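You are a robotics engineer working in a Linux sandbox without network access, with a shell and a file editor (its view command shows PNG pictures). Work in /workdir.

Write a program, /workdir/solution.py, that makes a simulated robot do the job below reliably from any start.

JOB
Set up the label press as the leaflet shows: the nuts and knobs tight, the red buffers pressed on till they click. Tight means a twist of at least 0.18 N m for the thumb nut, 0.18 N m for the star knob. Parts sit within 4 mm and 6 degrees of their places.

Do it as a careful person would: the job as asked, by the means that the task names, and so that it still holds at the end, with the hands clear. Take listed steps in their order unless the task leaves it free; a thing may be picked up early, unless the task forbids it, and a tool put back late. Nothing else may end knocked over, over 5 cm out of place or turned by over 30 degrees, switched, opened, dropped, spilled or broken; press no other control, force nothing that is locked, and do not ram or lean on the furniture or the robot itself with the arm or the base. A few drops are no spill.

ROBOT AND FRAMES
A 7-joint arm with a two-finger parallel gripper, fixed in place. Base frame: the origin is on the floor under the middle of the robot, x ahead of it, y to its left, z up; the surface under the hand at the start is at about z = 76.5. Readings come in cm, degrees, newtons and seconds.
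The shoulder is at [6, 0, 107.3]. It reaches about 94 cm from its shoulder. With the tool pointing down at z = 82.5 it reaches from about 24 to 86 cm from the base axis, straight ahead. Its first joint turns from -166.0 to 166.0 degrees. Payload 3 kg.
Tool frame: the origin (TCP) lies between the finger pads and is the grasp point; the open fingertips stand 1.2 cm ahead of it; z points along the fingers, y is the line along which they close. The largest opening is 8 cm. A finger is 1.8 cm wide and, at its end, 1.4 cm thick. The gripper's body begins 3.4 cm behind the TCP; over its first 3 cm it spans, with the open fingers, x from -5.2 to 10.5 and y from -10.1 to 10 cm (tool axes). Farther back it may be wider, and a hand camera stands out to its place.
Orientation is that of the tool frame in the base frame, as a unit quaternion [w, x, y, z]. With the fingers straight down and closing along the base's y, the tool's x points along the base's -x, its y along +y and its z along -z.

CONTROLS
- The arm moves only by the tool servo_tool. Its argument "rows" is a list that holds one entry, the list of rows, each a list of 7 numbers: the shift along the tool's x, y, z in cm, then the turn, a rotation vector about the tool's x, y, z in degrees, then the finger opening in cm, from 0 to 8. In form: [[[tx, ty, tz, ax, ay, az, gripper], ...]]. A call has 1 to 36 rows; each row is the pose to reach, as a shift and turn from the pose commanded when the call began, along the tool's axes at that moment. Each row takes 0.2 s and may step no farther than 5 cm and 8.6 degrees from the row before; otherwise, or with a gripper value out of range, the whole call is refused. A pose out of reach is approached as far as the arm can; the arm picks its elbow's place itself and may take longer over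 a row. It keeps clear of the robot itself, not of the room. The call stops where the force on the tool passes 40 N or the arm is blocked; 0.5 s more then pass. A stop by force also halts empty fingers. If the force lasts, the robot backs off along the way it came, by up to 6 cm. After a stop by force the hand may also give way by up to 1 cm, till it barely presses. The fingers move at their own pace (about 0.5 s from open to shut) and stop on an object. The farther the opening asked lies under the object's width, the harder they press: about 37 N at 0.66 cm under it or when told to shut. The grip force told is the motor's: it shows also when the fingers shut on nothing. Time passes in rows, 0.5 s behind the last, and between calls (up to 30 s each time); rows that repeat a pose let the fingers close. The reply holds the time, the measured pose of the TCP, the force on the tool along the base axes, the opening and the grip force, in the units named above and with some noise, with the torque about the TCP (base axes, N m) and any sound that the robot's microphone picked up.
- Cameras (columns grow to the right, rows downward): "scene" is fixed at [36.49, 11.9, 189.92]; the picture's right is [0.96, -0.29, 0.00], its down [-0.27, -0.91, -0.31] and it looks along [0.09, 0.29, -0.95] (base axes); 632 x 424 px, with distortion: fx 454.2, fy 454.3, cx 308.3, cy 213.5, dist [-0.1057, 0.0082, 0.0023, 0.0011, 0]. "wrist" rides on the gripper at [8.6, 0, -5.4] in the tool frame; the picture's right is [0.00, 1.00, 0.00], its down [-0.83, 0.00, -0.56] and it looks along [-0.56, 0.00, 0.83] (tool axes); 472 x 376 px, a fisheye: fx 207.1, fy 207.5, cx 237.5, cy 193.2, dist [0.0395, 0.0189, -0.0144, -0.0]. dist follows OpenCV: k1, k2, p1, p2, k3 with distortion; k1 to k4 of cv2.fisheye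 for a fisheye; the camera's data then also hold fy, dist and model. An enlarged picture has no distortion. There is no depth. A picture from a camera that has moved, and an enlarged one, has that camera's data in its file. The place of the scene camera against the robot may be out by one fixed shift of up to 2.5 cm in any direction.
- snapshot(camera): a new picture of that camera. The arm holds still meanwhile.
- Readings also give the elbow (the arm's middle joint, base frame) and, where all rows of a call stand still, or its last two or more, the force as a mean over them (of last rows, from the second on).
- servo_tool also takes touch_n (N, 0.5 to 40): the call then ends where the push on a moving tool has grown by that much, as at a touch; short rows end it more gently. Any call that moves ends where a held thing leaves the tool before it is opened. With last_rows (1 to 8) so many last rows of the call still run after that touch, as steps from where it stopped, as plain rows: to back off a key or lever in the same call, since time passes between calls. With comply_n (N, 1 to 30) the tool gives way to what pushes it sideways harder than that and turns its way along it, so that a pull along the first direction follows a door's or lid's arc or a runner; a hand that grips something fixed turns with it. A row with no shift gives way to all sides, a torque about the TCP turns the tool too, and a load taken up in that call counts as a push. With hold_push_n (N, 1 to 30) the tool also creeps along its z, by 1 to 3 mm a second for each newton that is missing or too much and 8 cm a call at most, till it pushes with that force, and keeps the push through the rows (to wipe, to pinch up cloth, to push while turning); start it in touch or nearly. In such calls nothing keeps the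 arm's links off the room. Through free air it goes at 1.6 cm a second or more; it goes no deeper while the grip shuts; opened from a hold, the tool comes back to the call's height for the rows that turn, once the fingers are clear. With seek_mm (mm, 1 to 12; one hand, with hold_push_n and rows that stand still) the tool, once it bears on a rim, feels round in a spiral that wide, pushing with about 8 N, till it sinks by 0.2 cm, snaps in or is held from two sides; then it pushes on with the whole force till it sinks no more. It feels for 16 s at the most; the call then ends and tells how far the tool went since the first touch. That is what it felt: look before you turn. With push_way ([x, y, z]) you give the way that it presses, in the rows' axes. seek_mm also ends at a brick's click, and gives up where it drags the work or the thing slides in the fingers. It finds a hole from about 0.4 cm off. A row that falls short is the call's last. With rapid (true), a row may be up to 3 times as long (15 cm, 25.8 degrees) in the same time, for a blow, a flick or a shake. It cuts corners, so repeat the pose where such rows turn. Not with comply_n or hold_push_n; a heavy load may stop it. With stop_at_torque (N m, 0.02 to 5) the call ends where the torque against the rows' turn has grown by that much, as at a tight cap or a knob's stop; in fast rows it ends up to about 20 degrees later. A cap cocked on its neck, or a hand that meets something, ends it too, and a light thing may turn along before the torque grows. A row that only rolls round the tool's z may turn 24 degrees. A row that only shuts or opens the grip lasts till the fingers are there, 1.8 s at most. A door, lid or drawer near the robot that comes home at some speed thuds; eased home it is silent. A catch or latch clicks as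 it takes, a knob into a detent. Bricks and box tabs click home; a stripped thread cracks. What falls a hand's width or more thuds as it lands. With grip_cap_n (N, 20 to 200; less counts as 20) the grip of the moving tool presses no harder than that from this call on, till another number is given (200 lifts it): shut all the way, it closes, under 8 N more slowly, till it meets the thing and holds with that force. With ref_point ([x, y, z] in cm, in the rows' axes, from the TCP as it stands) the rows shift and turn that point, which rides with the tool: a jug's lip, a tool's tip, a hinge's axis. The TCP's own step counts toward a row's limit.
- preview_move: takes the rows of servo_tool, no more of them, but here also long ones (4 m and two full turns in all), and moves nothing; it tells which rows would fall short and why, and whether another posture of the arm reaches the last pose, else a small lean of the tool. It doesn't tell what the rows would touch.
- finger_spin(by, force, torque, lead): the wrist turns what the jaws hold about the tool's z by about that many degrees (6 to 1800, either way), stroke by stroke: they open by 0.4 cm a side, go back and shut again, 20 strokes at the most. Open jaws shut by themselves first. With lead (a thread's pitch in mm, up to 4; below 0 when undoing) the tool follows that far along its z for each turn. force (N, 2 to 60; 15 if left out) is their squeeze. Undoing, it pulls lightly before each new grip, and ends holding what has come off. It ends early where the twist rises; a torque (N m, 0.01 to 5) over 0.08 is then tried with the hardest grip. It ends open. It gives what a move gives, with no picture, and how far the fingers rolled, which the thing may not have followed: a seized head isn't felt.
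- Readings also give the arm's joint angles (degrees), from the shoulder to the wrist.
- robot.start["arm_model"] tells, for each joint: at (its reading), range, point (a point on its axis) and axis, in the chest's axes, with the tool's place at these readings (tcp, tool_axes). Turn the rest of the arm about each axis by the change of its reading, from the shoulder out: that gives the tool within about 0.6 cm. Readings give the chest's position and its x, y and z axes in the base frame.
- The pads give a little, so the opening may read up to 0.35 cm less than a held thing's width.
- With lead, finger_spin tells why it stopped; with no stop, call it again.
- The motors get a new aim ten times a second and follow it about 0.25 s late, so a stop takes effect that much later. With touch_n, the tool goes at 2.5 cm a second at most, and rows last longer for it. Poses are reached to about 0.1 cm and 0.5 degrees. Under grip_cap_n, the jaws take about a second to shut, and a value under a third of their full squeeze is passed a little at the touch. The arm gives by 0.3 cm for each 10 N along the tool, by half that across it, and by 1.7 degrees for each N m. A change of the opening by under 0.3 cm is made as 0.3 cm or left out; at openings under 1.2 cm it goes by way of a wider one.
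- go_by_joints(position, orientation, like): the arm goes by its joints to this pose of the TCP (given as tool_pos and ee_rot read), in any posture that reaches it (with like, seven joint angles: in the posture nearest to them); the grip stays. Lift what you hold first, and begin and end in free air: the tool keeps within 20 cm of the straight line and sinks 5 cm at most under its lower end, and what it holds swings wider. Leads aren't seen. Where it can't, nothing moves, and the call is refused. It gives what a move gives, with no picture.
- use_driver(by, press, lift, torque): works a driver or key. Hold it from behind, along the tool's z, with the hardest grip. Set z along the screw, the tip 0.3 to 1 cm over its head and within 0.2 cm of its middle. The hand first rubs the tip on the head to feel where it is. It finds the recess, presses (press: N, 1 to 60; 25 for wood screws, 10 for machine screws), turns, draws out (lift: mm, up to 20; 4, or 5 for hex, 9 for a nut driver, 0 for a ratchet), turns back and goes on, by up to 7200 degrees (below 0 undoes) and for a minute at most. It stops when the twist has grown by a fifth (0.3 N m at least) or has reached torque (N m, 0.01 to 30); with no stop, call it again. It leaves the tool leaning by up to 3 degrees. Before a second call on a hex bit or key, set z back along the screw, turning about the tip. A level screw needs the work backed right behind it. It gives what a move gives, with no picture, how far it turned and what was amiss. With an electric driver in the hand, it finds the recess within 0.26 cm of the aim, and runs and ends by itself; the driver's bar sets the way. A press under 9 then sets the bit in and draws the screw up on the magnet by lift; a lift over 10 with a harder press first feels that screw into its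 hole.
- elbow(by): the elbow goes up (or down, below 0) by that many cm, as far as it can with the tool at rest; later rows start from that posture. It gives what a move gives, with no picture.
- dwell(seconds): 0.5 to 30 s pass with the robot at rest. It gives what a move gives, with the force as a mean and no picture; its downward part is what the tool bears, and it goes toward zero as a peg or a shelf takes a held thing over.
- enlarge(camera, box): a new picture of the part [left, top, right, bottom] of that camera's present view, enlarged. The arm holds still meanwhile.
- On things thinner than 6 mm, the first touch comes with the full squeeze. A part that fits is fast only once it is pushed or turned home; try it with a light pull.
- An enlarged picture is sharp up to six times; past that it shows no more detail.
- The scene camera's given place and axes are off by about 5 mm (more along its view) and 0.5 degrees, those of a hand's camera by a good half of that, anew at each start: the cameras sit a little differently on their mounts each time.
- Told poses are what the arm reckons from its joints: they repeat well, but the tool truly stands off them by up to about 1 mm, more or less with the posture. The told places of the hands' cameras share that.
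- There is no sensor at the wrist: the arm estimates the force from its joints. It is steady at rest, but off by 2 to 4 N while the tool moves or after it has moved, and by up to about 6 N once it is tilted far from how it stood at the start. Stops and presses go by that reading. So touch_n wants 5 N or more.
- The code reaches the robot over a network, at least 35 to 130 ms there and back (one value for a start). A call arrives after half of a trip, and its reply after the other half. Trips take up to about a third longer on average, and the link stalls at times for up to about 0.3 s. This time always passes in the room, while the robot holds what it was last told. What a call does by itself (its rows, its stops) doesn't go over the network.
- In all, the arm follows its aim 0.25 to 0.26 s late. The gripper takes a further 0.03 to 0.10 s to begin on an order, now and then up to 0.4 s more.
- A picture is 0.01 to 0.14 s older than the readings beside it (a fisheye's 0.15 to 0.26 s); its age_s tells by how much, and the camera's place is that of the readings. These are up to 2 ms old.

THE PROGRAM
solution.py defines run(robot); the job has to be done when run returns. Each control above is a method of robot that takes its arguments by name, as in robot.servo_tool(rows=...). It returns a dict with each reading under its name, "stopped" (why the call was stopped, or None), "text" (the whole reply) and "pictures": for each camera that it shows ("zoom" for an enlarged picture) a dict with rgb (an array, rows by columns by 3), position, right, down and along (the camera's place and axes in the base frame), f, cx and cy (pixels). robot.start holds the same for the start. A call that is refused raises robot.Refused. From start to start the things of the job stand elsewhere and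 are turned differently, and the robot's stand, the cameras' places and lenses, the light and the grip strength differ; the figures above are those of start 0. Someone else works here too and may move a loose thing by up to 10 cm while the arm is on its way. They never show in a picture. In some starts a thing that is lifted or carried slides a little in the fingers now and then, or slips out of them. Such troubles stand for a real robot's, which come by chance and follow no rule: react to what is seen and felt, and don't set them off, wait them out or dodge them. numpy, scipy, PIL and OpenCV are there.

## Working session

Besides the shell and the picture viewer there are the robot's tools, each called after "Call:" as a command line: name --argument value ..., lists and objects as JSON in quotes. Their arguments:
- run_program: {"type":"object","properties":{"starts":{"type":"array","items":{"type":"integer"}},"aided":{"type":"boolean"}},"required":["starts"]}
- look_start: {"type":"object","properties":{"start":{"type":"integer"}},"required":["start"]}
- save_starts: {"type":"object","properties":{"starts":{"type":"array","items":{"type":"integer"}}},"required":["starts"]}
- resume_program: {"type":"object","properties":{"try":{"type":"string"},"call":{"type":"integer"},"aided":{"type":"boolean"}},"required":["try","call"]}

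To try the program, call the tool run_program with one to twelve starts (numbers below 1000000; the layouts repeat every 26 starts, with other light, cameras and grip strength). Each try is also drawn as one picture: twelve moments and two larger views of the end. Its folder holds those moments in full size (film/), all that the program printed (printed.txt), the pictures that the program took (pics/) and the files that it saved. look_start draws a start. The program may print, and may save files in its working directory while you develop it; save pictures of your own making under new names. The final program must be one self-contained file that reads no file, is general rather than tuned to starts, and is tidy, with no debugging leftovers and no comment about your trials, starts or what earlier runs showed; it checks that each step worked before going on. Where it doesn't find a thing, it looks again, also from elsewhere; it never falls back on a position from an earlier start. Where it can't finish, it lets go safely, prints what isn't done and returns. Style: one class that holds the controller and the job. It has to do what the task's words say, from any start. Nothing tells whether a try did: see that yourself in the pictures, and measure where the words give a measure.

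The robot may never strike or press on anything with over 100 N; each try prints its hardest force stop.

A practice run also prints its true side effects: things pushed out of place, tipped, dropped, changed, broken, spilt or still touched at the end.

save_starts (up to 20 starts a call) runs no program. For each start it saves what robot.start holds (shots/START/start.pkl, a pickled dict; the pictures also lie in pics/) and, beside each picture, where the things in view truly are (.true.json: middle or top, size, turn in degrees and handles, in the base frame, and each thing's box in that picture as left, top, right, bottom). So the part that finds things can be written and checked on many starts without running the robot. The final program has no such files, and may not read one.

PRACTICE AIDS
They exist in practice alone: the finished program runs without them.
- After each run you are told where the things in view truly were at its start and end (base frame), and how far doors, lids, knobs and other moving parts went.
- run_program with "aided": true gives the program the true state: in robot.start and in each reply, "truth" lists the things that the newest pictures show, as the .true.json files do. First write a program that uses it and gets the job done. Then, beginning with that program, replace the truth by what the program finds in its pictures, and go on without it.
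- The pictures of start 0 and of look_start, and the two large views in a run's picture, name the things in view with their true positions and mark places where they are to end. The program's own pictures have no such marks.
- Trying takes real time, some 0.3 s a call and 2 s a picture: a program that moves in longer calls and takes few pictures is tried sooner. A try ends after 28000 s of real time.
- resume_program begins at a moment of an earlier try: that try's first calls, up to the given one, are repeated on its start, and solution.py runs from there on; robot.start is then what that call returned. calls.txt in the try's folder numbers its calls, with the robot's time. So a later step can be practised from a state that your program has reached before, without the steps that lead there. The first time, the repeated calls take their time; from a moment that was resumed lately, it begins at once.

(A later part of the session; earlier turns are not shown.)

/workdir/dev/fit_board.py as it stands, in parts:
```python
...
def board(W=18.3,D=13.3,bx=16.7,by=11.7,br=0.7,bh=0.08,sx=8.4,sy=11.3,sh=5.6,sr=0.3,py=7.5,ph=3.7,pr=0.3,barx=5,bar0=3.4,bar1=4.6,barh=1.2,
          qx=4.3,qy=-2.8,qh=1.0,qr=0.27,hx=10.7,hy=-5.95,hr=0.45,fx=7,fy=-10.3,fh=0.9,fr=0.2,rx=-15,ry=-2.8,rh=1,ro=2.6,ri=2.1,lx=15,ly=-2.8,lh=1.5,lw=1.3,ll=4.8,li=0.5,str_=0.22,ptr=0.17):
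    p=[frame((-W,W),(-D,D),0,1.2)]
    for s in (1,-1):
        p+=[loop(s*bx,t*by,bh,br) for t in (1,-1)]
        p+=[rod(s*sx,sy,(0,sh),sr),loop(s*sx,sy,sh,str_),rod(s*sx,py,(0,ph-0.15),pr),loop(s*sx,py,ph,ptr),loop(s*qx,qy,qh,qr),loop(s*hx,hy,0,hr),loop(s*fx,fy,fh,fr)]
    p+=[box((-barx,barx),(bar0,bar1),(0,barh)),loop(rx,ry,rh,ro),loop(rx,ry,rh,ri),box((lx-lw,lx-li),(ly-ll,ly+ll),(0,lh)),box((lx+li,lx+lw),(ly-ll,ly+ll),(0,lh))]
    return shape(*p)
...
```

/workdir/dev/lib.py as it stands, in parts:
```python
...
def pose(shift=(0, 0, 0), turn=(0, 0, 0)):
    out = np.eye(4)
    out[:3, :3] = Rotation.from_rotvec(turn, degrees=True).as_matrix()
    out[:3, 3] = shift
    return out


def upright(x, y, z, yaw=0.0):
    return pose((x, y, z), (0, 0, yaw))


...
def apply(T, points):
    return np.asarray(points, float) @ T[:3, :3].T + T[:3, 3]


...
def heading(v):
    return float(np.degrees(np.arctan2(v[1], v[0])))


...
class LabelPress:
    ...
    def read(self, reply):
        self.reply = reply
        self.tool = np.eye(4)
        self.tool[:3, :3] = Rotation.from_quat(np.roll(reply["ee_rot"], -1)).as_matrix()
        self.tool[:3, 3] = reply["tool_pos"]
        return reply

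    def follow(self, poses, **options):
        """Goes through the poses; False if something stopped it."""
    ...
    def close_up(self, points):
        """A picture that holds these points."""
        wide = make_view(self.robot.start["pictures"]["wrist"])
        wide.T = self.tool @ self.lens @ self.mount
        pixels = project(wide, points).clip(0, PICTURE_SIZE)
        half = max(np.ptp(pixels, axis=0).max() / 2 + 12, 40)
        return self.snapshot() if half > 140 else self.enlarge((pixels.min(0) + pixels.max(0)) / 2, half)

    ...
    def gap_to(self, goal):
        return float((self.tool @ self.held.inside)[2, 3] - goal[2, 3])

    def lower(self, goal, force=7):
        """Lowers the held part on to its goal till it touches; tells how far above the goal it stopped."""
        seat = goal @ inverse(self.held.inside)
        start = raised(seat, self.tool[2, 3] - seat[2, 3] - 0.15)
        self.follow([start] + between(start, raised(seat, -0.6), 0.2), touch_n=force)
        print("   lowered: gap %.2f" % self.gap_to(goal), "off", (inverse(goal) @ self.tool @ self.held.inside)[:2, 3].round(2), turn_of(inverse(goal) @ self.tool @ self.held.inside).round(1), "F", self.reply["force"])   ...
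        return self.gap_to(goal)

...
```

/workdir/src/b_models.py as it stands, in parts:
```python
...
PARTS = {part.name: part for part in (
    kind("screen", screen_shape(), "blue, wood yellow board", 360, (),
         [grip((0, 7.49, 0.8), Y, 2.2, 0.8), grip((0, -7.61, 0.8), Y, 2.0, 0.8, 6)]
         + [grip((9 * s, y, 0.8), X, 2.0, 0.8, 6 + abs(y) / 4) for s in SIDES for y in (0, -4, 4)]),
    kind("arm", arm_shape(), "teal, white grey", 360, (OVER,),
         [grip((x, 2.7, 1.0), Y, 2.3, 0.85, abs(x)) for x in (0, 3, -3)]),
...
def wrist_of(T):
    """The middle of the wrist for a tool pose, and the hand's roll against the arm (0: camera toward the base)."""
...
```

```bash
cd /workdir; cat src/c_vision.py; cat dev/hooks.py dev/build.py
```

```text
# ---------------------------------------------------------------- finding things
# A colour is log red/green, log blue/green and log green, each against the table's.

PALETTE = {
    "table": [(0, 0, 0), (0.02, -0.03, -0.3), (0.02, -0.05, -0.6)],
    "board": [(-0.09, -0.07, 0.8), (-0.06, -0.13, 0.3)],
    "white": [(-0.2, 0.22, 1.05), (-0.15, 0.15, 0.6)],
    "grey": [(-0.19, 0.2, 0), (-0.19, 0.22, -0.7), (-0.13, 0.15, -1.4)],
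    "teal": [(-0.7, 0.17, 0.2), (-0.8, 0.1, -0.6), (-0.5, 0.1, -1.2)],
    "yellow": [(0, -1.1, 0.8), (0, -0.5, 0.8), (0.13, -0.7, -0.2)],
    "wood": [(0.06, -0.2, 0.7), (0.16, -0.33, 0.1), (0.22, -0.4, -0.6)],
    "red": [(0.7, 0, -0.3), (0.9, 0, -1.2)],
    "blue": [(-0.85, 0.7, 0.1), (-0.1, 0.55, -1.5)],
    "brown": [(0.12, -0.04, -0.55), (0.25, -0.15, -1.0), (0.3, -0.1, -1.6)],
    "green": [(-1.0, -0.55, -0.4), (-0.45, -0.3, -0.9)],
}
SHADE_WEIGHTS = np.array([1.0, 1.0, 0.22])
SHADES = np.vstack(list(PALETTE.values())) * SHADE_WEIGHTS
SHADE_NAMES = np.array([name for name, shades in PALETTE.items() for _ in shades])
TABLE_ON_WHITE = np.array([0.18, -0.2, -0.6])


def log_colours(rgb):
    red, green, blue = np.moveaxis(np.log(rgb + 8.0), -1, 0)
    return np.stack([red - green, blue - green, green], -1)


def top_view(view, middle, half, cell, table_colour):
    """The picture laid on a level plane round a point, with each cell's nearest shade."""
    ticks = np.arange(-half, half, cell)
    x, y = np.meshgrid(middle[0] + ticks, middle[1] + ticks)
    pixels = project(view, np.stack([x, y, np.full(x.shape, middle[2])], -1))
    top = Record(view=view, eye=view.T[:3, 3], corner=np.array([x[0, 0], y[0, 0]]), z=middle[2], cell=cell,
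                 size=x.shape, seen=in_picture(view, pixels))
    top.seen &= ~shadow(top, view.hand, np.eye(4))
    colours = log_colours(sample(cv2.GaussianBlur(view.rgb.astype(np.float32), (0, 0), 0.6), pixels)) - table_colour
    bare = top.seen & (np.hypot(colours[..., 0], colours[..., 1]) < 0.05)
    if bare.sum() > 0.03 * top.seen.sum():
        colours[..., 2] -= np.median(colours[bare, 2])
    top.shades = ((colours * SHADE_WEIGHTS) @ SHADES.T - (SHADES ** 2).sum(1) / 2).argmax(-1)
    return top


def coloured(top, colours):
    return np.isin(SHADE_NAMES, colours)[top.shades] & top.seen


def cells(top, points):
    """Where points appear in a top view."""
    scale = (top.eye[2] - top.z) / np.maximum(top.eye[2] - points[..., 2:], 0.2)
    return (top.eye[:2] + (points[..., :2] - top.eye[:2]) * scale - top.corner) / top.cell


def shadow(top, solids, T):
    return paint(top.size, [cells(top, apply(T, s.corners)) for s in solids]) > 0


def in_view(top, thing):
    """Whether all of a thing would show in a top view."""
    at = np.rint(cells(top, apply(thing.T, thing.part.corners))).astype(int)
    return bool(((at > 5) & (at < top.size[0] - 5)).all() and grown(top, ~top.seen, 0.5)[at[:, 1], at[:, 0]].sum() == 0)


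def grown(top, mask, margin):
    return cv2.dilate(mask.astype(np.uint8), disk(margin / top.cell)) > 0


def slide(grid, solids, T, reach, rim):
    """Shifts a pose to where its outline holds the highest scores and a rim round it the lowest."""
    outlines = [cells(grid, apply(T, s.corners)) for s in solids]
    rim, reach = int(rim / grid.cell) + 1, int(reach / grid.cell) + 1
    low = np.floor(np.vstack(outlines).min(0)) - rim
    size = (np.vstack(outlines).max(0) - low + rim + 2).astype(int).clip(1, 400)
    inside = paint(size[::-1], [o - low for o in outlines])
    template = (1.5 * inside - 0.5 * cv2.dilate(inside, disk(rim))).astype(np.float32)
    patch = cv2.warpAffine(grid.score, np.column_stack([np.eye(2), reach - low]), (size + 2 * reach).tolist(),
                           flags=cv2.INTER_NEAREST)
    _, best, _, at = cv2.minMaxLoc(cv2.matchTemplate(patch, template, cv2.TM_CCORR))
    out = T.copy()
    out[:2, 3] += (np.array(at) - reach) * grid.cell * (grid.eye[2] - T[2, 3]) / (grid.eye[2] - grid.z)
    return best / max(np.abs(template).sum(), 1), out


def score_grid(top, part, taken):
    """How well each cell suits a thing's colours, in cells as coarse as its size allows."""
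    score = np.where(coloured(top, part.colours), np.where(taken, 0.2, 1.0), -1.0 * top.seen).astype(np.float32)
    factor = int(np.clip(np.sqrt(np.prod(np.sort(part.size)[1:])) / 22, top.cell, 0.5) / top.cell)
    return Record(eye=top.eye, z=top.z, cell=top.cell * factor, corner=top.corner + top.cell * (factor - 1) / 2,
                  score=cv2.resize(score, None, fx=1 / factor, fy=1 / factor, interpolation=cv2.INTER_AREA))


def matches(grid, part, rest, seed, level):
    """The few poses near a seed at which a thing's outline fits the scores best, with their merits."""
    height = level + apply(rest.T, part.middle)[2]
    x, y = grid.eye[:2] + (seed - grid.eye[:2]) * (grid.eye[2] - height) / (grid.eye[2] - grid.z)
    length, solids = part.size.max(), part.shape.solids
    step, rim = np.clip(120 / length, 9, 18), max(0.3, 0.04 * length)
    found = [slide(grid, solids, upright(x, y, level, yaw) @ rest.T, 0.4 * length, rim)
             for yaw in np.arange(0, max(rest.period, 1), step)]
    peaks = [m for i, m in enumerate(found) if m[0] >= max(0.2, found[i - 1][0], found[(i + 1) % len(found)][0])]
    out = []
    for _, T in sorted(peaks, key=lambda m: -m[0])[:4]:
        spot = pose(apply(T, part.middle))
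        turns = step * np.linspace(-0.5, 0.5, 5) if rest.period else [0]
        out.append(max((slide(grid, solids, spot @ pose(turn=(0, 0, turn)) @ inverse(spot) @ T, 0.5 + 0.1 * length, rim)
                        for turn in turns), key=lambda m: m[0]))
    return [m for m in out if m[0] > max(o[0] for o in out) - 0.12]


def seeds(top, part, taken):
    """Places at which to try a thing: the middles of the patches of its colour, several in a large patch."""
    mask = (coloured(top, part.key) & ~taken).astype(np.uint8)
    mask = cv2.morphologyEx(cv2.morphologyEx(mask, cv2.MORPH_OPEN, disk(0.2 / top.cell)), cv2.MORPH_CLOSE, disk(3))
    count, patches = cv2.connectedComponents(mask)
    thin, middling, long = np.sort(part.size)
    for k in range(1, count):
        points = top.corner + np.argwhere(patches == k)[:, ::-1] * top.cell
        area, extent = len(points) * top.cell ** 2, np.ptp(points, axis=0) + top.cell
        if area > max(0.2 * thin * long, 0.12 * middling * long) and extent.max() < 25 + 1.5 * long:
            tile = ((points - points.min(0)) / extent * np.ceil(extent / (1.5 * long))).astype(int) @ (1000, 1)
            yield from (points[tile == t].mean(0) for t in np.unique(tile) if (tile == t).mean() > 0.03)


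def find_board(top):
    """The pose in which the board's outline fits a top view best, but for a half turn."""
    grid = score_grid(top, BOARD, np.zeros(top.size, bool))
    middle = top.corner + top.cell * top.size[0] / 2
    return max((slide(grid, BOARD.solids[:1], upright(*middle, top.z, yaw), top.cell * top.size[0] / 2 - 20, 2)
                for yaw in range(0, 180, 3)), key=lambda m: m[0])


def find_leaflet(top, board):
    """Fits the leaflet to the white foot that faces the board from behind."""
    grid = score_grid(top, LEAFLET, shadow(top, BOARD.solids, board))
    foot = brick(span(21), (0, 3), (0, 0.1)).solids
    _, T = max((slide(grid, foot, board @ upright(0, 26, -BOARD_THICKNESS, yaw), 16, 3) for yaw in range(-40, 41, 2)),
               key=lambda m: m[0])
    return fit([top.view], LEAFLET.shape, T, (2, 2, 0, 0, 0, 4), (1.5, 1.0, 0.6, 0.4, 0.2))


def off_table(top):
    """The cells beyond the table's edges."""
    ground = cv2.morphologyEx(coloured(top, ["table", "board"]).astype(np.uint8), cv2.MORPH_OPEN, disk(0.5 / top.cell))
    if not ground.any():
        return np.ones(top.size, bool)
    return ~grown(top, paint(top.size, [cv2.findNonZero(ground)[:, 0]]), 1.0)


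def judge(top, thing, taken, screens, spread=(0.5, 0.5, 0, 0, 0, 8)):
    """Fits a thing to the edges and rates it from 0 to 1 by them and by its colours."""
    fitted = fit([top.view], thing.part.shape, thing.T, spread, (0.4, 0.25, 0.15, 0.1), screens=screens)
    cover = shadow(top, thing.part.shape.solids, fitted.T)
    mine = coloured(top, thing.part.colours) & ~taken
    rim = grown(top, cover, 0.7) & ~grown(top, cover, 0.25)
    filled = mine[cover].sum() / max((cover & ~taken & top.seen).sum(), 0.6 * cover.sum(), 1)
    spilt = (mine & coloured(top, thing.part.key) | ~top.seen)[rim].sum() / max(rim.sum(), 1)
    quality = fitted.support ** 0.4 * filled * (1 - spilt) ** 2
    return Record(part=thing.part, T=fitted.T, quality=float(quality), cover=cover, fixed=False)


def recognise(top, parts, taken, levels_at, screens):
    """The things of these kinds in a top view, outside the cells that are taken by known things."""
    taken, things = taken.copy(), []

    def accept(tries, least):
        for thing in sorted(tries, key=lambda t: -t.quality ** 4 * t.cover.sum()):
            if thing.quality > least and taken[thing.cover].mean() < 0.45:
                things.append(thing)
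                taken[grown(top, thing.cover, 0.25)] = True

    doubtful = []
    for fallen, part in itertools.product((False, True), parts):
        rests = part.rests[1:] if fallen else part.rests[:1]
        tries, places = [], list(seeds(top, part, taken)) if rests else []
        grid = score_grid(top, part, taken) if places else None
        for seed, rest in itertools.product(places, rests):
            for level in levels_at(seed, 4.0):
                tries += [judge(top, Record(part=part, T=T), taken, screens)
                          for merit, T in matches(grid, part, rest, seed, level)
                          if merit > 0.35 and level in levels_at(apply(T, part.middle)[:2], 0.0)]
        for thing in tries:
            thing.quality -= 0.08 * fallen
        accept(tries, 0.8)
        doubtful += tries
    accept(doubtful, 0.5)
    return things


# ======== development hooks
import pickle, base64, traceback, time as _time
_fit = fit
_LOG = dict(fits=[], n=0, quiet=0)
def _draw(view, items, screens=()):
    im = np.ascontiguousarray(view.rgb[:, :, ::-1])
    for item, T in items:
        e = find_edges(view, item, T, 0.01, [*view.hand, *screens])
        if len(e.index):
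            for p in project(view, apply(T, e.points)):
                cv2.circle(im, (int(p[0] * 16), int(p[1] * 16)), 12, (255, 0, 255), -1, cv2.LINE_AA, 4)
    return im
def _slim(v):
    return {k: x for k, x in vars(v).items() if k != "light"}
def fit(views, item, T, *a, **k):
    out = _fit(views, item, T, *a, **k)
    import sys as _s
    who = _s._getframe(1).f_code.co_name
    if who not in ("judge", "study_board"):
        name = next((n for n, p in PARTS.items() if p.shape is item), "x")
        tag = "f%03d_%s_%s" % (_LOG["n"], who, name)
        cv2.imwrite(tag + ".jpg", _draw(views[-1], [(item, out.T)], k.get("screens", ())))
        pickle.dump(dict(views=[_slim(v) for v in views], name=name, T=T, a=a, k=k, out=out, tool=_LOG["job"].tool), open(tag + ".pkl", "wb"))
    return out
class _Counter:
    def __init__(s, robot): s._r = robot
    def __getattr__(s, n):
        x = getattr(s._r, n)
        if n in ("start", "Refused"): return x
        def call(**k):
            _LOG["n"] += 1
            return x(**k)
        return call
def _pack(job):
    d = {k: v for k, v in vars(job).items() if k not in ("robot", "reply", "things", "board", "held", "tool")}
    def one(t): return {**{k: v for k, v in vars(t).items() if k not in ("cover",)}, "part": t.part.name}
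    d["things"] = [one(t) for t in job.things]
    d["held"] = one(job.held) if job.held else None
    d["n"] = _LOG["n"]
    return d
def _unpack(job, d):
    kinds = {**PARTS, "board": BOARD, "stand": STAND, "leaflet": LEAFLET}
    d = dict(d); _LOG["n"] = d.pop("n")
    def one(t): return Record(**{**t, "part": kinds[t["part"]]})
    vars(job).update(d)
    job.things = [one(t) for t in d["things"]]
    job.held = one(d["held"]) if d["held"] else None
    job.board = job.things[0]
class DevPress(LabelPress):
    def save(self, tag):
        pickle.dump(_pack(self), open("state_%03d_%s.pkl" % (_LOG["n"], tag), "wb"))
    def step(self):
        self.save("step%d" % self.done)
        return super().step()
    def lower(self, *a, **k):
        self.save("lower")
        return super().lower(*a, **k)
    def enlarge(self, *a):
        self._view = super().enlarge(*a); v = self._view; del self._view; _LOG["view"] = v
        return v
    def view_of(self, picture):
        return super().view_of(picture)
    def scan(self, point, *a, **k):
        before = _pack(self); t = _time.process_time()
        out = super().scan(point, *a, **k)
        v = _LOG["view"]
        cv2.imwrite("f%03d_scan.jpg" % _LOG["n"], _draw(v, [(t.part.shape, t.T) for t in self.things if not t.fixed]))
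        pickle.dump(dict(view=_slim(v), before=before, point=point, cpu=_time.process_time() - t), open("f%03d_scan.pkl" % _LOG["n"], "wb"))
        return out
def run(robot):
    real = robot
    if STATE:
        d = pickle.loads(base64.b64decode(STATE))
        class R: pass
        start = dict(robot.start); start["pictures"] = {"wrist": d.pop("wrist")}
        robot = _Counter(robot); robot.start = start
        if "ee_rot" not in start: start.update(real.dwell(seconds=0.5), pictures=start["pictures"])
        job = DevPress(robot); _LOG["job"] = job; _unpack(job, d)
        if "experiment" in globals(): return experiment(job)
        job.calibrate = job.find_leaflet = lambda: None
        job.prepare = lambda: None
        if hasattr(job, "resume"): return job.resume()
        while job.done < len(STEPS): job.step()
    else:
        job = DevPress(_Counter(robot)); _LOG["job"] = job
        try:
            job.work()
        finally:
            job.save("end")
"""build.py [final] | [state.pkl [experiment.py]]"""
import sys,pickle,base64,re,numpy as np
src=''.join(open(f'/workdir/src/{n}.py').read() for n in ('a_geo','b_models','c_vision','d_job'))
a=sys.argv[1:]
if a and a[0]=='final':
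    out=''.join(l for l in src.splitlines(True) if not l.rstrip().endswith('# dev'))
else:
    state=None
    if a:
        d=pickle.load(open(a[0],'rb')); w=dict(pickle.load(open('/workdir/shots/0/start.pkl','rb'))['pictures']['wrist']); w['rgb']=np.zeros((4,4,3),np.uint8); d['wrist']=w
        state=base64.b64encode(pickle.dumps(d)).decode(); print('resume at call',d['n'])
    out=src+open('/workdir/dev/hooks.py').read()+f'\nSTATE = {state!r}\n'+(open(a[1]).read() if len(a)>1 else '')
open('/workdir/solution.py','w').write(out); open('/workdir/dev/lib.py','w').write(src)
compile(out,'solution','exec')
```

```bash
cd /workdir; cat src/d_job.py
```

```text
# ---------------------------------------------------------------- the robot and its job

BOARD_HEIGHT = 76.5
TILTS = (0, 10, -10, 20, -20, 25, 30, 35, 40)
SCREWED = ("nut", "knob")


def closing_yaws(thing, hold):
    """The headings of the hand with which the fingers close on a grip."""
    if hold.across is None and abs(thing.T[2, 2]) > 0.9:
        return np.arange(0, 360, 15)
    across = np.cross(thing.T[:3, 2], Z) if hold.across is None else thing.T[:3, :3] @ hold.across
    return [heading(across) + 90 * s for s in SIDES] if abs(across[2]) < 0.2 else []


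def like_poses(part, T):
    """The poses in which a part serves as well as in T."""
    return [T @ upright(0, 0, 0, yaw) for yaw in range(0, 360, part.period if part.period > 90 else 15)]


def strain(T):
    """How awkward a pose is for the arm."""
    wrist, roll = wrist_of(T)
    return (max(0, np.linalg.norm(wrist - SHOULDER) - 70) * 0.6 + max(0, abs(roll - 45) - 140) / 15
            + np.degrees(np.arccos(np.clip(-T[2, 2], -1, 1))) / 10)


class LabelPress:
    """Finds the parts of the label press and puts them together as the leaflet shows."""

    def __init__(self, robot):
        self.robot = robot
        self.read(robot.start)
        self.opening = 8.0
        self.lens = LENS.copy()
        self.lens[:3, 3] = apply(inverse(self.tool), robot.start["pictures"]["wrist"]["position"])
        self.mount = np.eye(4)
        self.table = BOARD_HEIGHT - BOARD_THICKNESS
        self.table_colour = None
        self.board = None
        self.things = []
        self.held = None
        self.done = 0

    # ------------------------------------------------------------ moving

    def read(self, reply):
        self.reply = reply
        self.tool = np.eye(4)
        self.tool[:3, :3] = Rotation.from_quat(np.roll(reply["ee_rot"], -1)).as_matrix()
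        self.tool[:3, 3] = reply["tool_pos"]
        return reply

    def follow(self, poses, **options):
        """Goes through the poses; False if something stopped it."""
        for first in range(0, len(poses), 35):
            steps = [inverse(self.tool) @ T for T in poses[first:first + 35]]
            rows = [[*map(float, step[:3, 3]), *map(float, turn_of(step)), float(self.opening)] for step in steps]
            if self.read(self.robot.servo_tool(rows=[rows], **options))["stopped"]:
                print("   stopped:", self.reply["stopped"][:150])  # dev
                return False
        return True

    def move(self, goal, pace=4.3, **options):
        return self.follow(between(self.tool, goal, pace) + [goal], **options)

    def set_fingers(self, opening):
        self.opening = opening
        self.follow([self.tool] * 3)

    def relief(self, margin=0.0, without=(), extra=()):
        relief = relief_of([t for t in self.things if not any(t is w for w in without)] + list(extra), self.table)
        return cv2.dilate(relief, disk(margin / CELL)) if margin else relief

    def moving_points(self, T):
        points = [hand_points(T, self.held.hold.width if self.held else self.opening)]
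        if self.held:
            points.append(apply(T @ self.held.inside, self.held.points))
        return np.vstack(points)

    def route(self, goal, relief):
        """Poses that lead straight up, across above everything, and straight down to the goal."""
        def drawn_in(T):
            outward = (T[:3, 3] - SHOULDER) * (1, 1, 0)
            return pose(-unit(outward) * np.clip(np.linalg.norm(outward) - 58, 0, 20)) @ T

        def legs(stops):
            return [T for a, b in zip(stops, stops[1:]) for T in between(a, b)]

        def at_least(T, z):
            return raised(T, max(0, z - T[2, 3]))

        options = []
        for detour in ([], [drawn_in(self.tool)], [drawn_in(goal)], [drawn_in(self.tool), drawn_in(goal)]):
            stops = [self.tool, *detour, goal]
            z = max(T[2, 3] - headroom(relief, self.moving_points(T)) for T in [self.tool] + legs(stops)) + 1.5
            stops = [at_least(T, z) for T in stops]
            poses = legs([self.tool, stops[0]]) + stops[:1] + legs(stops) + stops[-1:] + legs([stops[-1], goal])
            options.append((10 * sum(not in_reach(T, 0.3) for T in poses) + z + 0.3 * len(poses), poses))
        return min(options, key=lambda option: option[0])[1]

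    def travel(self, goal):
        return self.follow(self.route(goal, self.relief(1.0)) + [goal])

    # ------------------------------------------------------------ looking

    def view_of(self, picture):
        view = make_view(picture)
        self.tool = view.T @ inverse(self.lens)
        view.T = view.T @ self.mount
        boxes = finger_boxes(self.reply["width"]) + BODY_BOXES[:2]
        view.hand = moved(self.tool, shape(*[brick(*spans) for spans in boxes])).solids
        return view

    def snapshot(self):
        return self.view_of(self.robot.snapshot(camera="wrist")["pictures"]["wrist"])

    def enlarge(self, middle, half):
        middle = np.clip(middle, half, PICTURE_SIZE - half)
        frame_box = [int(v) for v in (*(middle - half), *(middle + half))]
        return self.view_of(self.robot.enlarge(camera="wrist", box=frame_box)["pictures"]["zoom"])

    def close_up(self, points):
        """A picture that holds these points."""
        wide = make_view(self.robot.start["pictures"]["wrist"])
        wide.T = self.tool @ self.lens @ self.mount
        pixels = project(wide, points).clip(0, PICTURE_SIZE)
        half = max(np.ptp(pixels, axis=0).max() / 2 + 12, 40)
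        return self.snapshot() if half > 140 else self.enlarge((pixels.min(0) + pixels.max(0)) / 2, half)

    def eye_pose(self, point, distance, yaw, tilt, sight=CLEAR_SIGHT):
        """The tool pose from which the camera sees a point clear of the fingers."""
        T = hand_pose((0, 0, 0), yaw, tilt)
        ray = np.array([-np.sin(np.radians(sight)), 0, np.cos(np.radians(sight))])
        T[:3, 3] = point - T[:3, :3] @ (distance * ray + self.lens[:3, 3])
        return T

    def look_at(self, point, distance, turn=0.0):
        """Brings the camera over a point, turned by about that much from how it stands."""
        relief = self.relief(2.0)
        options = sorted((abs(change) / 90 + abs(tilt - CLEAR_SIGHT) / 12 + extra / 3, change, tilt, extra)
                         for change in range(-180, 180, 15) for tilt in (0, 14, 28, 40) for extra in (0, 6, 12))
        for _, change, tilt, extra in options:
            T = self.eye_pose(point, distance + extra, hand_yaw(self.tool) + turn + change, tilt)
            if in_reach(T) and headroom(relief, self.moving_points(T)) > 2.5:
                return self.travel(T)
        return False

    def calibrate(self):
        """Finds the board, and with it how the camera sits on the hand."""
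        view = self.view_of(self.robot.start["pictures"]["wrist"])
        places = [(x, y, BOARD_HEIGHT) for x, y in ((45, 35), (55, 0), (10, 55), (45, -35))]
        while True:
            self.table_colour = np.median(log_colours(view.rgb[PALM].reshape(-1, 3)), 0) + TABLE_ON_WHITE
            merit, T = find_board(top_view(view, (*self.tool[:2, 3], BOARD_HEIGHT), 70, 0.5, self.table_colour))
            if merit > 0.5 and self.study_board(T):
                return
            if not places:
                raise RuntimeError("the board was not found")
            self.look_at(T[:3, 3] if merit > 0.2 and len(places) == 4 else np.array(places[-1]), 40)
            places.pop()
            view = self.snapshot()

    def study_board(self, T):
        """Looks at the board from all sides and fits its pose together with the camera's mount."""
        loose = (1, 1, 1, 0, 0, 3)
        self.mount = np.eye(4)
        self.look_at(T[:3, 3], 38)
        wide, close = [self.snapshot()], []
        _, T = find_board(top_view(wide[0], T[:3, 3], 40, 0.5, self.table_colour))
        T = fit(wide, BOARD_RIM, T, loose, (1.5, 1.0, 0.6, 0.3)).T
        self.things = [Record(part=BOARD, T=T, fixed=True)]
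        facing = heading(T[:3, 3] - SHOULDER) + 180
        for roll, tilt, distance in ((-90, 0, 27), (0, -10, 22), (0, 25, 30), (90, 25, 22), (180, 28, 28), (180, 0, 20)):
            eye = self.eye_pose(T[:3, 3], distance, facing + roll, tilt, 20)
            if in_reach(eye) and self.move(eye):
                wide.append(self.snapshot())
                close.append(self.enlarge(PICTURE_SIZE / 2 - (0, 70), 110))
        rough = fit(wide, BOARD_RIM, T, loose, (1.8, 1.4, 1.0, 0.7, 0.5, 0.3), mount_spread=(0.5,) * 6)
        for view in close:
            view.T = view.T @ rough.mount
        T = max((fit(wide, BOARD.shape, rough.T @ upright(0, 0, 0, yaw), loose, (0.2,)) for yaw in (0, 180)),
                key=lambda fitted: fitted.support).T
        fine = fit(wide + close, BOARD.shape, T, loose, (0.3, 0.2, 0.15, 0.1, 0.06), mount_spread=(0.5,) * 6)
        print("board", fine.T[:3, 3].round(2), "support %.2f" % fine.support)  # dev
        if fine.support < 0.6 or len(close) < 4:
            return False
        self.mount, self.table = rough.mount @ fine.mount, fine.T[2, 3] - BOARD_THICKNESS
        self.board = Record(part=BOARD, T=fine.T, fixed=True)
        self.things = [self.board]
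        beside = apply(fine.T, [(x * s, y, -BOARD_THICKNESS) for s in SIDES for x in range(21, 28) for y in range(-15, 16)])
        colours = []
        for view in wide:
            pixels = project(view, beside)
            seen = in_picture(view, pixels) & ~hidden(beside, view.T[:3, 3], view.hand, 0)
            colours.append(log_colours(sample(view.rgb, pixels[None])[0][seen]))
        self.table_colour = np.median(np.vstack(colours), 0)
        return True

    def on_table(self, x, y):
        return apply(self.board.T, (x, y, -BOARD_THICKNESS))

    def levels_at(self, place, margin):
        """The heights at which a thing may lie at a place."""
        beyond = (np.abs(apply(inverse(self.board.T), (*place, 0))[:2]) - BOARD.size[:2] / 2).max()
        return [self.table] * int(beyond > -margin) + [self.table + BOARD_THICKNESS] * int(beyond <= margin)

    def screens(self, point, radius, without=None):
        """The solids near a point that may hide something."""
        solids = [s for t in self.things if t is not without for s in moved(t.T, shape(solids=t.part.solids)).solids]
        return [s for s in solids if np.linalg.norm(np.clip(point, s.corners.min(0), s.corners.max(0)) - point) < radius]

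    def scan(self, point, distance, turn=0.0):
        """Looks at the table round a point and brings the list of things up to date."""
        if not self.look_at(point, distance, turn):
            return
        view = self.enlarge(PICTURE_SIZE / 2 - (0, 70), 125)
        height = view.T[2, 3] - self.table
        top = top_view(view, (*point[:2], self.table), 0.85 * height, 0.05 + 0.002 * height, self.table_colour)
        taken = off_table(top)
        for thing in self.things:
            if thing.fixed:
                taken |= grown(top, shadow(top, thing.part.solids[thing is self.board:], thing.T), 0.2)
        screens = moved(self.board.T, shape(solids=BOARD.solids[:1])).solids
        kept, doubtful = [], []
        for thing in self.things:
            if thing.fixed or not in_view(top, thing):
                kept.append(thing)
            else:
                checked = judge(top, thing, taken, screens, (0.2, 0.2, 0, 0, 0, 3))
                (kept if checked.quality > 0.72 else doubtful).append(checked if checked.quality > 0.72 else thing)
        for thing in kept:
            if not thing.fixed:
                taken |= grown(top, shadow(top, thing.part.solids, thing.T), 0.25)
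        self.things = kept + recognise(top, [STAND, *PARTS.values()], taken, self.levels_at, screens)
        for thing in self.things[len(kept):]:
            taken |= thing.cover
        for thing in doubtful:
            if (coloured(top, thing.part.colours) & ~taken)[shadow(top, thing.part.solids, thing.T)].mean() > 0.4:
                thing.quality = min(thing.quality, 0.5)
                self.things.append(thing)

    def survey(self, turn=0.0):
        """Looks over the whole table."""
        for x, y, distance in ((-36, 6, 40), (0, -4, 36), (30, -6, 32), (46, 4, 32), (34, 20, 34), (0, 16, 36)):
            self.scan(self.on_table(x, y), distance, turn)
            turn = 0.0

    def find_leaflet(self):
        for turn in (0, 90, 90):
            self.look_at(self.on_table(0, 20), 42, turn)
            found = find_leaflet(top_view(self.snapshot(), self.on_table(0, 25), 55, 0.3, self.table_colour), self.board.T)
            print("leaflet", (inverse(self.board.T) @ found.T)[:2, 3].round(1), "support %.2f" % found.support)  # dev
            if found.support > 0.5:
                self.things.append(Record(part=LEAFLET, T=found.T, fixed=True))
                return
        raise RuntimeError("the leaflet was not found")

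    def loose(self, name):
        return [t for t in self.things if t.part.name == name and not t.fixed]

    def placed(self, name):
        return next(t for t in self.things if t.part.name == name and t.fixed)

    def forget(self, thing):
        self.things = [t for t in self.things if t is not thing]

    # ------------------------------------------------------------ planning

    def grasps(self, thing, without=()):
        """The ways to take a thing, the best first."""
        relief = self.relief(without=without)
        roomy = np.maximum(relief, self.relief(0.6, without=[thing, *without]))
        out = []
        for hold in thing.part.grips:
            point, opening = apply(thing.T, hold.point), min(8.0, hold.width + 1.4)
            for yaw, tilt in itertools.product(closing_yaws(thing, hold), TILTS):
                T = hand_pose(point, yaw, tilt)
                if not in_reach(raised(T, 0.5)):
                    continue
                points = hand_points(T, opening)
                least = max(0.0, 0.08 - headroom(relief, points))
                most = point[2] + hold.depth - 0.7 - apply(T, finger_skin(round(opening, 1)))[:, 2].min()
                for lift in np.arange(least, min(most, least + 1.0), 0.3):
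                    cost = hold.cost + strain(T) + 0.8 * lift + 1.5 * (headroom(roomy, points) + lift < 0)
                    out.append(Record(T=raised(T, lift), hold=hold, opening=opening, cost=cost))
        return sorted(out, key=lambda grasp: grasp.cost)

    def plan(self, thing, goals, without=()):
        """The best grasp with which a thing can be brought to one of the goals, or None."""
        relief = self.relief(without=[thing, *without], extra=[Record(part=thing.part, T=goals[0])])
        roomy = np.maximum(relief, self.relief(0.5, without=[thing, *without]))
        best = None
        for grasp in self.grasps(thing, without):
            if best and grasp.cost > best.cost:
                break
            for goal in goals:
                T = goal @ inverse(thing.T) @ grasp.T
                cost = grasp.cost + strain(T) + abs(wrist_of(T)[1] - wrist_of(grasp.T)[1]) / 400
                if thing.part.name in SCREWED:
                    cost += abs(wrist_of(T)[1] - 180) / 60 + 100 * (T[2, 2] > -0.999)
                if cost > min(60, best.cost if best else 60) or abs(T[2, 1]) > 0.1 or not in_reach(T):
                    continue
                points = hand_points(T, min(8.0, grasp.hold.width + 1.0))
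                cost += 1.5 * (headroom(roomy, points) < 0)
                if headroom(relief, points) > 0.03 and not (best and cost > best.cost):
                    best = Record(grasp=grasp, goal=goal, cost=cost)
        return best

    # ------------------------------------------------------------ handling

    def holding(self):
        return self.held is not None and abs(self.reply["width"] - self.held.hold.width) < 0.6

    def pick(self, thing, grasp):
        """Takes a thing up; False if it is no longer there or the fingers miss it."""
        part, inside = thing.part, inverse(grasp.T) @ thing.T
        self.opening = grasp.opening
        if not self.travel(raised(grasp.T, apply(thing.T, part.corners)[:, 2].max() + 3.0 - grasp.T[2, 3])):
            return False
        middle = apply(thing.T, part.middle)
        seen = fit([self.close_up(apply(thing.T, part.corners))], part.shape, thing.T, (0.2, 0.2, 0, 0, 0, 3),
                   (0.3, 0.2, 0.1, 0.06), screens=self.screens(middle, 10, thing))
        print("  pick", part.name, "support %.2f" % seen.support, seen.change.round(2)[[0, 1, 5]], "tilt %.0f" % np.degrees(np.arccos(-grasp.T[2, 2])), "roll %.0f" % wrist_of(grasp.T)[1], "w", grasp.hold.width, "cost %.1f" % grasp.cost)  # dev
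        if seen.support < 0.35:
            return False
        thing.T = seen.T
        goal = thing.T @ inverse(inside)
        above = raised(goal, self.tool[2, 3] - goal[2, 3] - 0.6)
        if not self.follow([above] + between(above, goal, 0.5) + [goal] * 2, touch_n=10):
            self.move(above)
            return False
        inside = inverse(self.tool) @ thing.T
        inside[1, 3] -= apply(inside, grasp.hold.point)[1]
        self.set_fingers(0.0)
        self.held = Record(part=part, hold=grasp.hold, inside=inside, points=body_points(part))
        print("   width", self.reply["width"], "grip", self.reply["grip_force"], "F", self.reply["force"])  # dev
        if not self.holding():
            self.held = None
            self.set_fingers(grasp.opening)
            self.move(above)
            return False
        self.forget(thing)
        return self.move(raised(self.tool, 2.0), 0.7)

    def check_hold(self):
        """Measures how the held part sits in the fingers."""
        part = self.held.part
        view = self.close_up(apply(self.tool @ self.held.inside, part.corners))
        seen = fit([view], part.shape, self.tool @ self.held.inside, (0.15, 0.1, 0.03, 1, 1, 2),
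                   (0.3, 0.2, 0.12, 0.08, 0.05), self.tool[:3, :3])
        print("   in hand support %.2f" % seen.support, seen.change.round(2))  # dev
        self.held.inside = inverse(self.tool) @ seen.T
        return seen.support > 0.3

    def gap_to(self, goal):
        return float((self.tool @ self.held.inside)[2, 3] - goal[2, 3])

    def lower(self, goal, force=7):
        """Lowers the held part on to its goal till it touches; tells how far above the goal it stopped."""
        seat = goal @ inverse(self.held.inside)
        start = raised(seat, self.tool[2, 3] - seat[2, 3] - 0.15)
        self.follow([start] + between(start, raised(seat, -0.6), 0.2), touch_n=force)
        print("   lowered: gap %.2f" % self.gap_to(goal), "off", (inverse(goal) @ self.tool @ self.held.inside)[:2, 3].round(2), turn_of(inverse(goal) @ self.tool @ self.held.inside).round(1), "F", self.reply["force"])  # dev
        return self.gap_to(goal)

    def feel_in(self, force=10):
        """Feels round for the hole, pressing straight down."""
        self.follow([self.tool] * 3, hold_push_n=force, seek_mm=3, push_way=[float(v) for v in -self.tool[2, :3]])
        print("   seek:", self.reply["text"][-250:])  # dev

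    def hover(self, goal):
        """Brings the held part just over everything that it is to slide on to."""
        entry = -headroom(self.relief(0.6), apply(goal, self.held.points))
        if not self.travel(raised(goal, entry + 1.0) @ inverse(self.held.inside)) or not self.holding():
            return False
        self.check_hold()
        return self.move(raised(goal, entry + 0.35) @ inverse(self.held.inside), 0.4)

    def let_go(self):
        """Opens the fingers a little and lifts them clear."""
        thing = Record(part=self.held.part, T=self.tool @ self.held.inside, fixed=False, quality=0.6)
        self.set_fingers(min(8.0, self.held.hold.width + 1.0))
        self.held = None
        self.things.append(thing)
        self.move(raised(self.tool, apply(thing.T, thing.part.corners)[:, 2].max() + 3.5 - self.tool[2, 3]), 1.5)
        return thing

    def confirm(self, thing, goal):
        """Whether a thing is seen to sit at its goal; if so, it counts as fixed."""
        part = thing.part
        self.opening = 8.0
        self.follow([self.tool] * 3)
        seen = fit([self.close_up(apply(goal, part.corners))], part.shape, thing.T, (0.15, 0.15, 0.05, 1, 1, 3),
                   (0.3, 0.2, 0.1, 0.06), screens=self.screens(goal[:3, 3], 12, thing))
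        error = inverse(goal) @ seen.T
        print("   placed support %.2f" % seen.support, error[:3, 3].round(2), turn_of(error).round(1))  # dev
        thing.T, thing.fixed = pose(seen.T[:3, 3] * (1, 1, 0) + goal[:3, 3] * Z, turn_of(seen.T) * Z), True
        thing.T = upright(*seen.T[:2, 3], goal[2, 3], heading(seen.T[:3, 0]))
        return True

    def install(self, name, goal):
        part = PARTS[name]
        goals = like_poses(part, goal)
        for attempt in range(3):
            plans = [(self.plan(t, goals), t) for t in self.loose(name)]
            thing = min(plans, key=lambda p: p[0].cost if p[0] else 100)[1]
            middle = apply(thing.T, part.middle)
            self.scan(middle, 18 + part.size.max())
            thing = min(self.loose(name), key=lambda t: np.linalg.norm(apply(t.T, part.middle) - middle))
            plan = self.plan(thing, goals)
            if plan is None:
                raise RuntimeError("no plan for " + name)
            if not self.pick(thing, plan.grasp):
                continue
            if not self.hover(plan.goal):
                raise RuntimeError("lost " + name)
            gap = self.lower(plan.goal)
            if name in SCREWED:
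                raise RuntimeError("screw")
            if gap > 0.25:
                self.feel_in()
                gap = self.lower(plan.goal)
            if gap > 0.25:
                raise RuntimeError("stuck " + name)
            return self.confirm(self.let_go(), plan.goal)
        raise RuntimeError("could not pick " + name)

    def step(self):
        name, host, place = STEPS[self.done]
        print("STEP", self.done, name, "t", self.reply["time"])  # dev
        self.install(name, self.placed(host).T @ upright(*place))
        self.done += 1

    def work(self):
        self.calibrate()
        self.move(raised(self.tool, 12))
        self.find_leaflet()
        self.survey()
        print([(t.part.name, round(t.quality, 2)) for t in self.things if not t.fixed])  # dev
        while self.done < len(STEPS):
            self.step()


def run(robot):
    LabelPress(robot).work()
```

```bash
cd /workdir; cat runs/011_start1/printed.txt | cut -c1-260; ls runs/011_start1 | grep state; ls runs/011_start10 | grep state; tail -5 runs/011_start1/calls.txt
```

```text
board [34.75 41.68 76.45] support 0.82
leaflet [ 1.2 23.4] support 1.00
[('screen', 0.93), ('arm', 0.93), ('clamp', 0.9), ('peg', 0.97), ('knob', 0.85), ('knob', 0.87), ('buffer', 0.8), ('block', 0.84), ('nut', 0.74), ('platen', 0.86), ('strap', 0.85), ('strap', 0.81), ('peg', 0.97), ('buffer', 0.82), ('stand', 0.82), ('block', 0.
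STEP 0 block t 56.0
  pick block support 0.93 [-0.02  0.07 -0.19] tilt 0 roll 84 w 2.2 cost 2.3
   width 2.14 grip 28.8 F [1.7, -0.2, 1.9]
   in hand support 0.97 [-0.15 -0.06  0.01  0.23 -0.25  0.35]
   stopped: stopped in row 28: the force on the tool changed by as much as was asked; the commanded pose now lies on the row's line, as far along as the tool got
   lowered: gap -0.02 off [-0.04  0.08] [-0.   0.3  0.2] F [1.4, -0.9, 2.2]
   placed support 1.00 [ 0.    0.08 -0.03] [ 0.2 -0.   0.2]
STEP 1 block t 87.9
  pick block support 0.92 [-0.05  0.03  0.17] tilt 10 roll 109 w 2.2 cost 4.2
   width 2.16 grip 29.2 F [0.5, -0.4, 1.9]
   in hand support 0.80 [-0.15 -0.06 -0.    0.05  0.02  0.49]
   stopped: stopped in row 5: the force on the tool changed by as much as was asked; the commanded pose now lies on the row's line, as far along as the tool got
   lowered: gap 4.61 off [0.05 0.03] [-0.4  0.3 -0.3] F [0.3, -1.6, -0.2]
   stopped: stopped in row 3: it sank and bears again, or is held from two sides; the commanded pose is now the measured one
   seek:  the first touch: [-0.11, -0.02, -4.61]
chest position: [0.0, 0.0, 107.3]
chest axes: [[1.0, 0.0, 0.0], [0.0, 1.0, 0.0], [0.0, 0.0, 1.0]]
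stopped in row 3: it sank and bears again, or is held from two sides; the commanded pose is now the measured one
   stopped: stopped in row 3: the force on the tool changed by as much as was asked; the commanded pose now lies on the row's line, as far along as the tool got
   lowered: gap -0.02 off [0.14 0.13] [0.2 0.1 0.3] F [-3.7, -2.0, 2.7]
   placed support 0.94 [-0.02  0.07 -0.03] [0.3 0.1 0.2]
STEP 2 arm t 127.9
  pick arm support 0.82 [-0.05  0.04  0.08] tilt 0 roll 47 w 2.3 cost 0.7
   width 2.39 grip 29.0 F [0.1, 0.5, 1.3]
   in hand support 0.73 [-0.11 -0.1   0.   -0.29 -0.04  0.19]
   stopped: stopped in row 5: the force on the tool changed by as much as was asked; the commanded pose now lies on the row's line, as far along as the tool got
   lowered: gap 1.64 off [ 0. -0.] [ 0.2 -0.3  0.3] F [0.9, -0.2, -1.6]
   stopped: stopped in row 3: it sank and bears again, or is held from two sides; the commanded pose is now the measured one
   seek: e the first touch: [-0.06, 0.23, -1.51]
chest position: [0.0, 0.0, 107.3]
chest axes: [[1.0, 0.0, 0.0], [0.0, 1.0, 0.0], [0.0, 0.0, 1.0]]
stopped in row 3: it sank and bears again, or is held from two sides; the commanded pose is now the measured one
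   stopped: stopped in row 3: the force on the tool changed by as much as was asked; the commanded pose now lies on the row's line, as far along as the tool got
   lowered: gap -0.01 off [-0.1   0.08] [-0.1 -0.1  0.1] F [0.6, -1.2, 0.4]
   placed support 0.87 [-0.02  0.03  0.03] [-0.  -0.1  0.3]
STEP 3 strap t 163.4
  pick strap support 0.99 [-0.02 -0.1  -0.16] tilt 0 roll -81 w 6.2 cost 0.7
   width 6.15 grip 29.1 F [0.2, 0.3, 1.8]
   in hand support 0.98 [-0.01 -0.06 -0.04 -0.03 -0.44  0.28]
   stopped: stopped in row 13: the force on the tool changed by as much as was asked; the commanded pose now lies on the row's line, as far along as the tool got
   lowered: gap 0.02 off [0.02 0.05] [-0.  -0.2  0.2] F [1.4, 0.1, 2.3]
   placed support 0.98 [ 0.05 -0.04  0.08] [ 0.  -0.1  0.3]
STEP 4 strap t 195.2
  pick strap support 1.00 [0.02 0.1  0.05] tilt 0 roll 50 w 6.2 cost 0.7
   width 6.15 grip 28.7 F [0.7, -0.9, 2.5]
   in hand support 0.96 [-0.05 -0.07 -0.04  0.02 -0.18 -0.05]
   stopped: stopped in row 3: the force on the tool changed by as much as was asked; the commanded pose now lies on the row's line, as far along as the tool got
   lowered: gap 1.67 off [ 0.01 -0.05] [-0.1  0.1  0.1] F [-2.0, -1.2, 3.4]
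   stopped: stopped in row 3: it sank and bears again, or is held from two sides; the commanded pose is now the measured one
   seek: e the first touch: [-0.23, 0.06, -1.63]
chest position: [0.0, 0.0, 107.3]
chest axes: [[1.0, 0.0, 0.0], [0.0, 1.0, 0.0], [0.0, 0.0, 1.0]]
stopped in row 3: it sank and bears again, or is held from two sides; the commanded pose is now the measured one
   stopped: stopped in row 3: the force on the tool changed by as much as was asked; the commanded pose now lies on the row's line, as far along as the tool got
   lowered: gap 0.03 off [ 0.17 -0.03] [ 0.1 -0.2 -0. ] F [-2.1, 1.1, 1.1]
   placed support 0.99 [-0.04  0.03  0.07] [ 0.  -0.2 -0.1]
STEP 5 nut t 228.4
  pick nut support 0.87 [-0.07 -0.   -0.  ] tilt 0 roll 180 w 2.55 cost 0.1
   width 2.35 grip 28.9 F [-0.6, -1.2, 1.9]
   in hand support 0.92 [-0.15 -0.06 -0.   -0.13  0.44  0.  ]
   stopped: stopped in row 5: the force on the tool changed by as much as was asked; the commanded pose now lies on the row's line, as far along as the tool got
   lowered: gap 0.63 off [ 0.03 -0.1 ] [-0.2  0.1 -0. ] F [-1.1, -1.1, 2.4]
Traceback (most recent call last):
  File "solution.py", line 1305, in run
    job.work()
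    ~~~~~~~~^^
  File "solution.py", line 1212, in work
    self.step()
    ~~~~~~~~~^^
  File "solution.py", line 1272, in step
    return super().step()
           ~~~~~~~~~~~~^^
  File "solution.py", line 1202, in step
    self.install(name, self.placed(host).T @ upright(*place))
    ~~~~~~~~~~~~^^^^^^^^^^^^^^^^^^^^^^^^^^^^^^^^^^^^^^^^^^^^^
  File "solution.py", line 1190, in install
    raise RuntimeError("screw")
RuntimeError: screw
state_032_step0.pkl
state_042_lower.pkl
state_047_step1.pkl
state_058_lower.pkl
state_060_lower.pkl
state_065_step2.pkl
state_075_lower.pkl
state_077_lower.pkl
state_082_step3.pkl
state_092_lower.pkl
state_097_step4.pkl
state_107_lower.pkl
state_109_lower.pkl
state_114_step5.pkl
state_124_lower.pkl
state_125_end.pkl
state_034_step0.pkl
state_044_lower.pkl
state_049_step1.pkl
state_059_lower.pkl
state_064_step2.pkl
state_074_lower.pkl
state_079_step3.pkl
state_089_lower.pkl
state_094_step4.pkl
state_104_lower.pkl
state_109_step5.pkl
state_119_lower.pkl
state_120_end.pkl
121 243.2 s servo_tool
122 247.2 s servo_tool
123 247.4 s enlarge
124 248.6 s servo_tool
125 250.2 s servo_tool
```

View /workdir/start0/pics/000_scene.png

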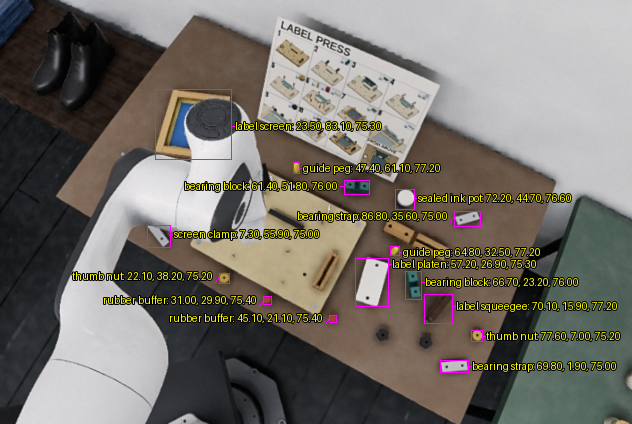

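```bash
cd /workdir; cat > dev/x1.py <<'EOF'
def experiment(job):
    goal = job.board.T @ upright(8.5, 11.4, 4.0, 0)
    goal = upright(*goal[:3,3], heading((job.tool @ job.held.inside)[:3,0]))
    def show(tag):
        r = job.reply
        print(tag, "t", r["time"], "gap %.3f" % job.gap_to(goal), "off", ((job.tool @ job.held.inside)[:2,3]-goal[:2,3]).round(2), "F", r["force"], "M", r["torque"], "w", r["width"], "roll %.0f" % wrist_of(job.tool)[1], "j7", r.get("joint angles", r.get("joint_angles")), r["stopped"])
    print(job.reply.keys())
    show("start")
    job.lower(goal); show("lowered")
    job.close_up(apply(goal, PARTS["nut"].corners))
    for k in range(4):
        job.follow([job.tool @ pose(turn=(0,0,a)) for a in range(10, 71, 10)], hold_push_n=6)
        show("roll%d" % k)
    print(job.reply["text"])
    job.close_up(apply(goal, PARTS["nut"].corners))
    for k in range(3):
        job.read(job.robot.finger_spin(by=720, torque=0.25, lead=1.0))
        show("spin%d" % k); print(job.reply["text"].split("chest axes")[1][40:])
        job.close_up(apply(goal, PARTS["nut"].corners))
    print(job.reply["text"])
EOF
python3 dev/build.py runs/011_start1/state_124_lower.pkl dev/x1.py
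```

```text
resume at call 124
```

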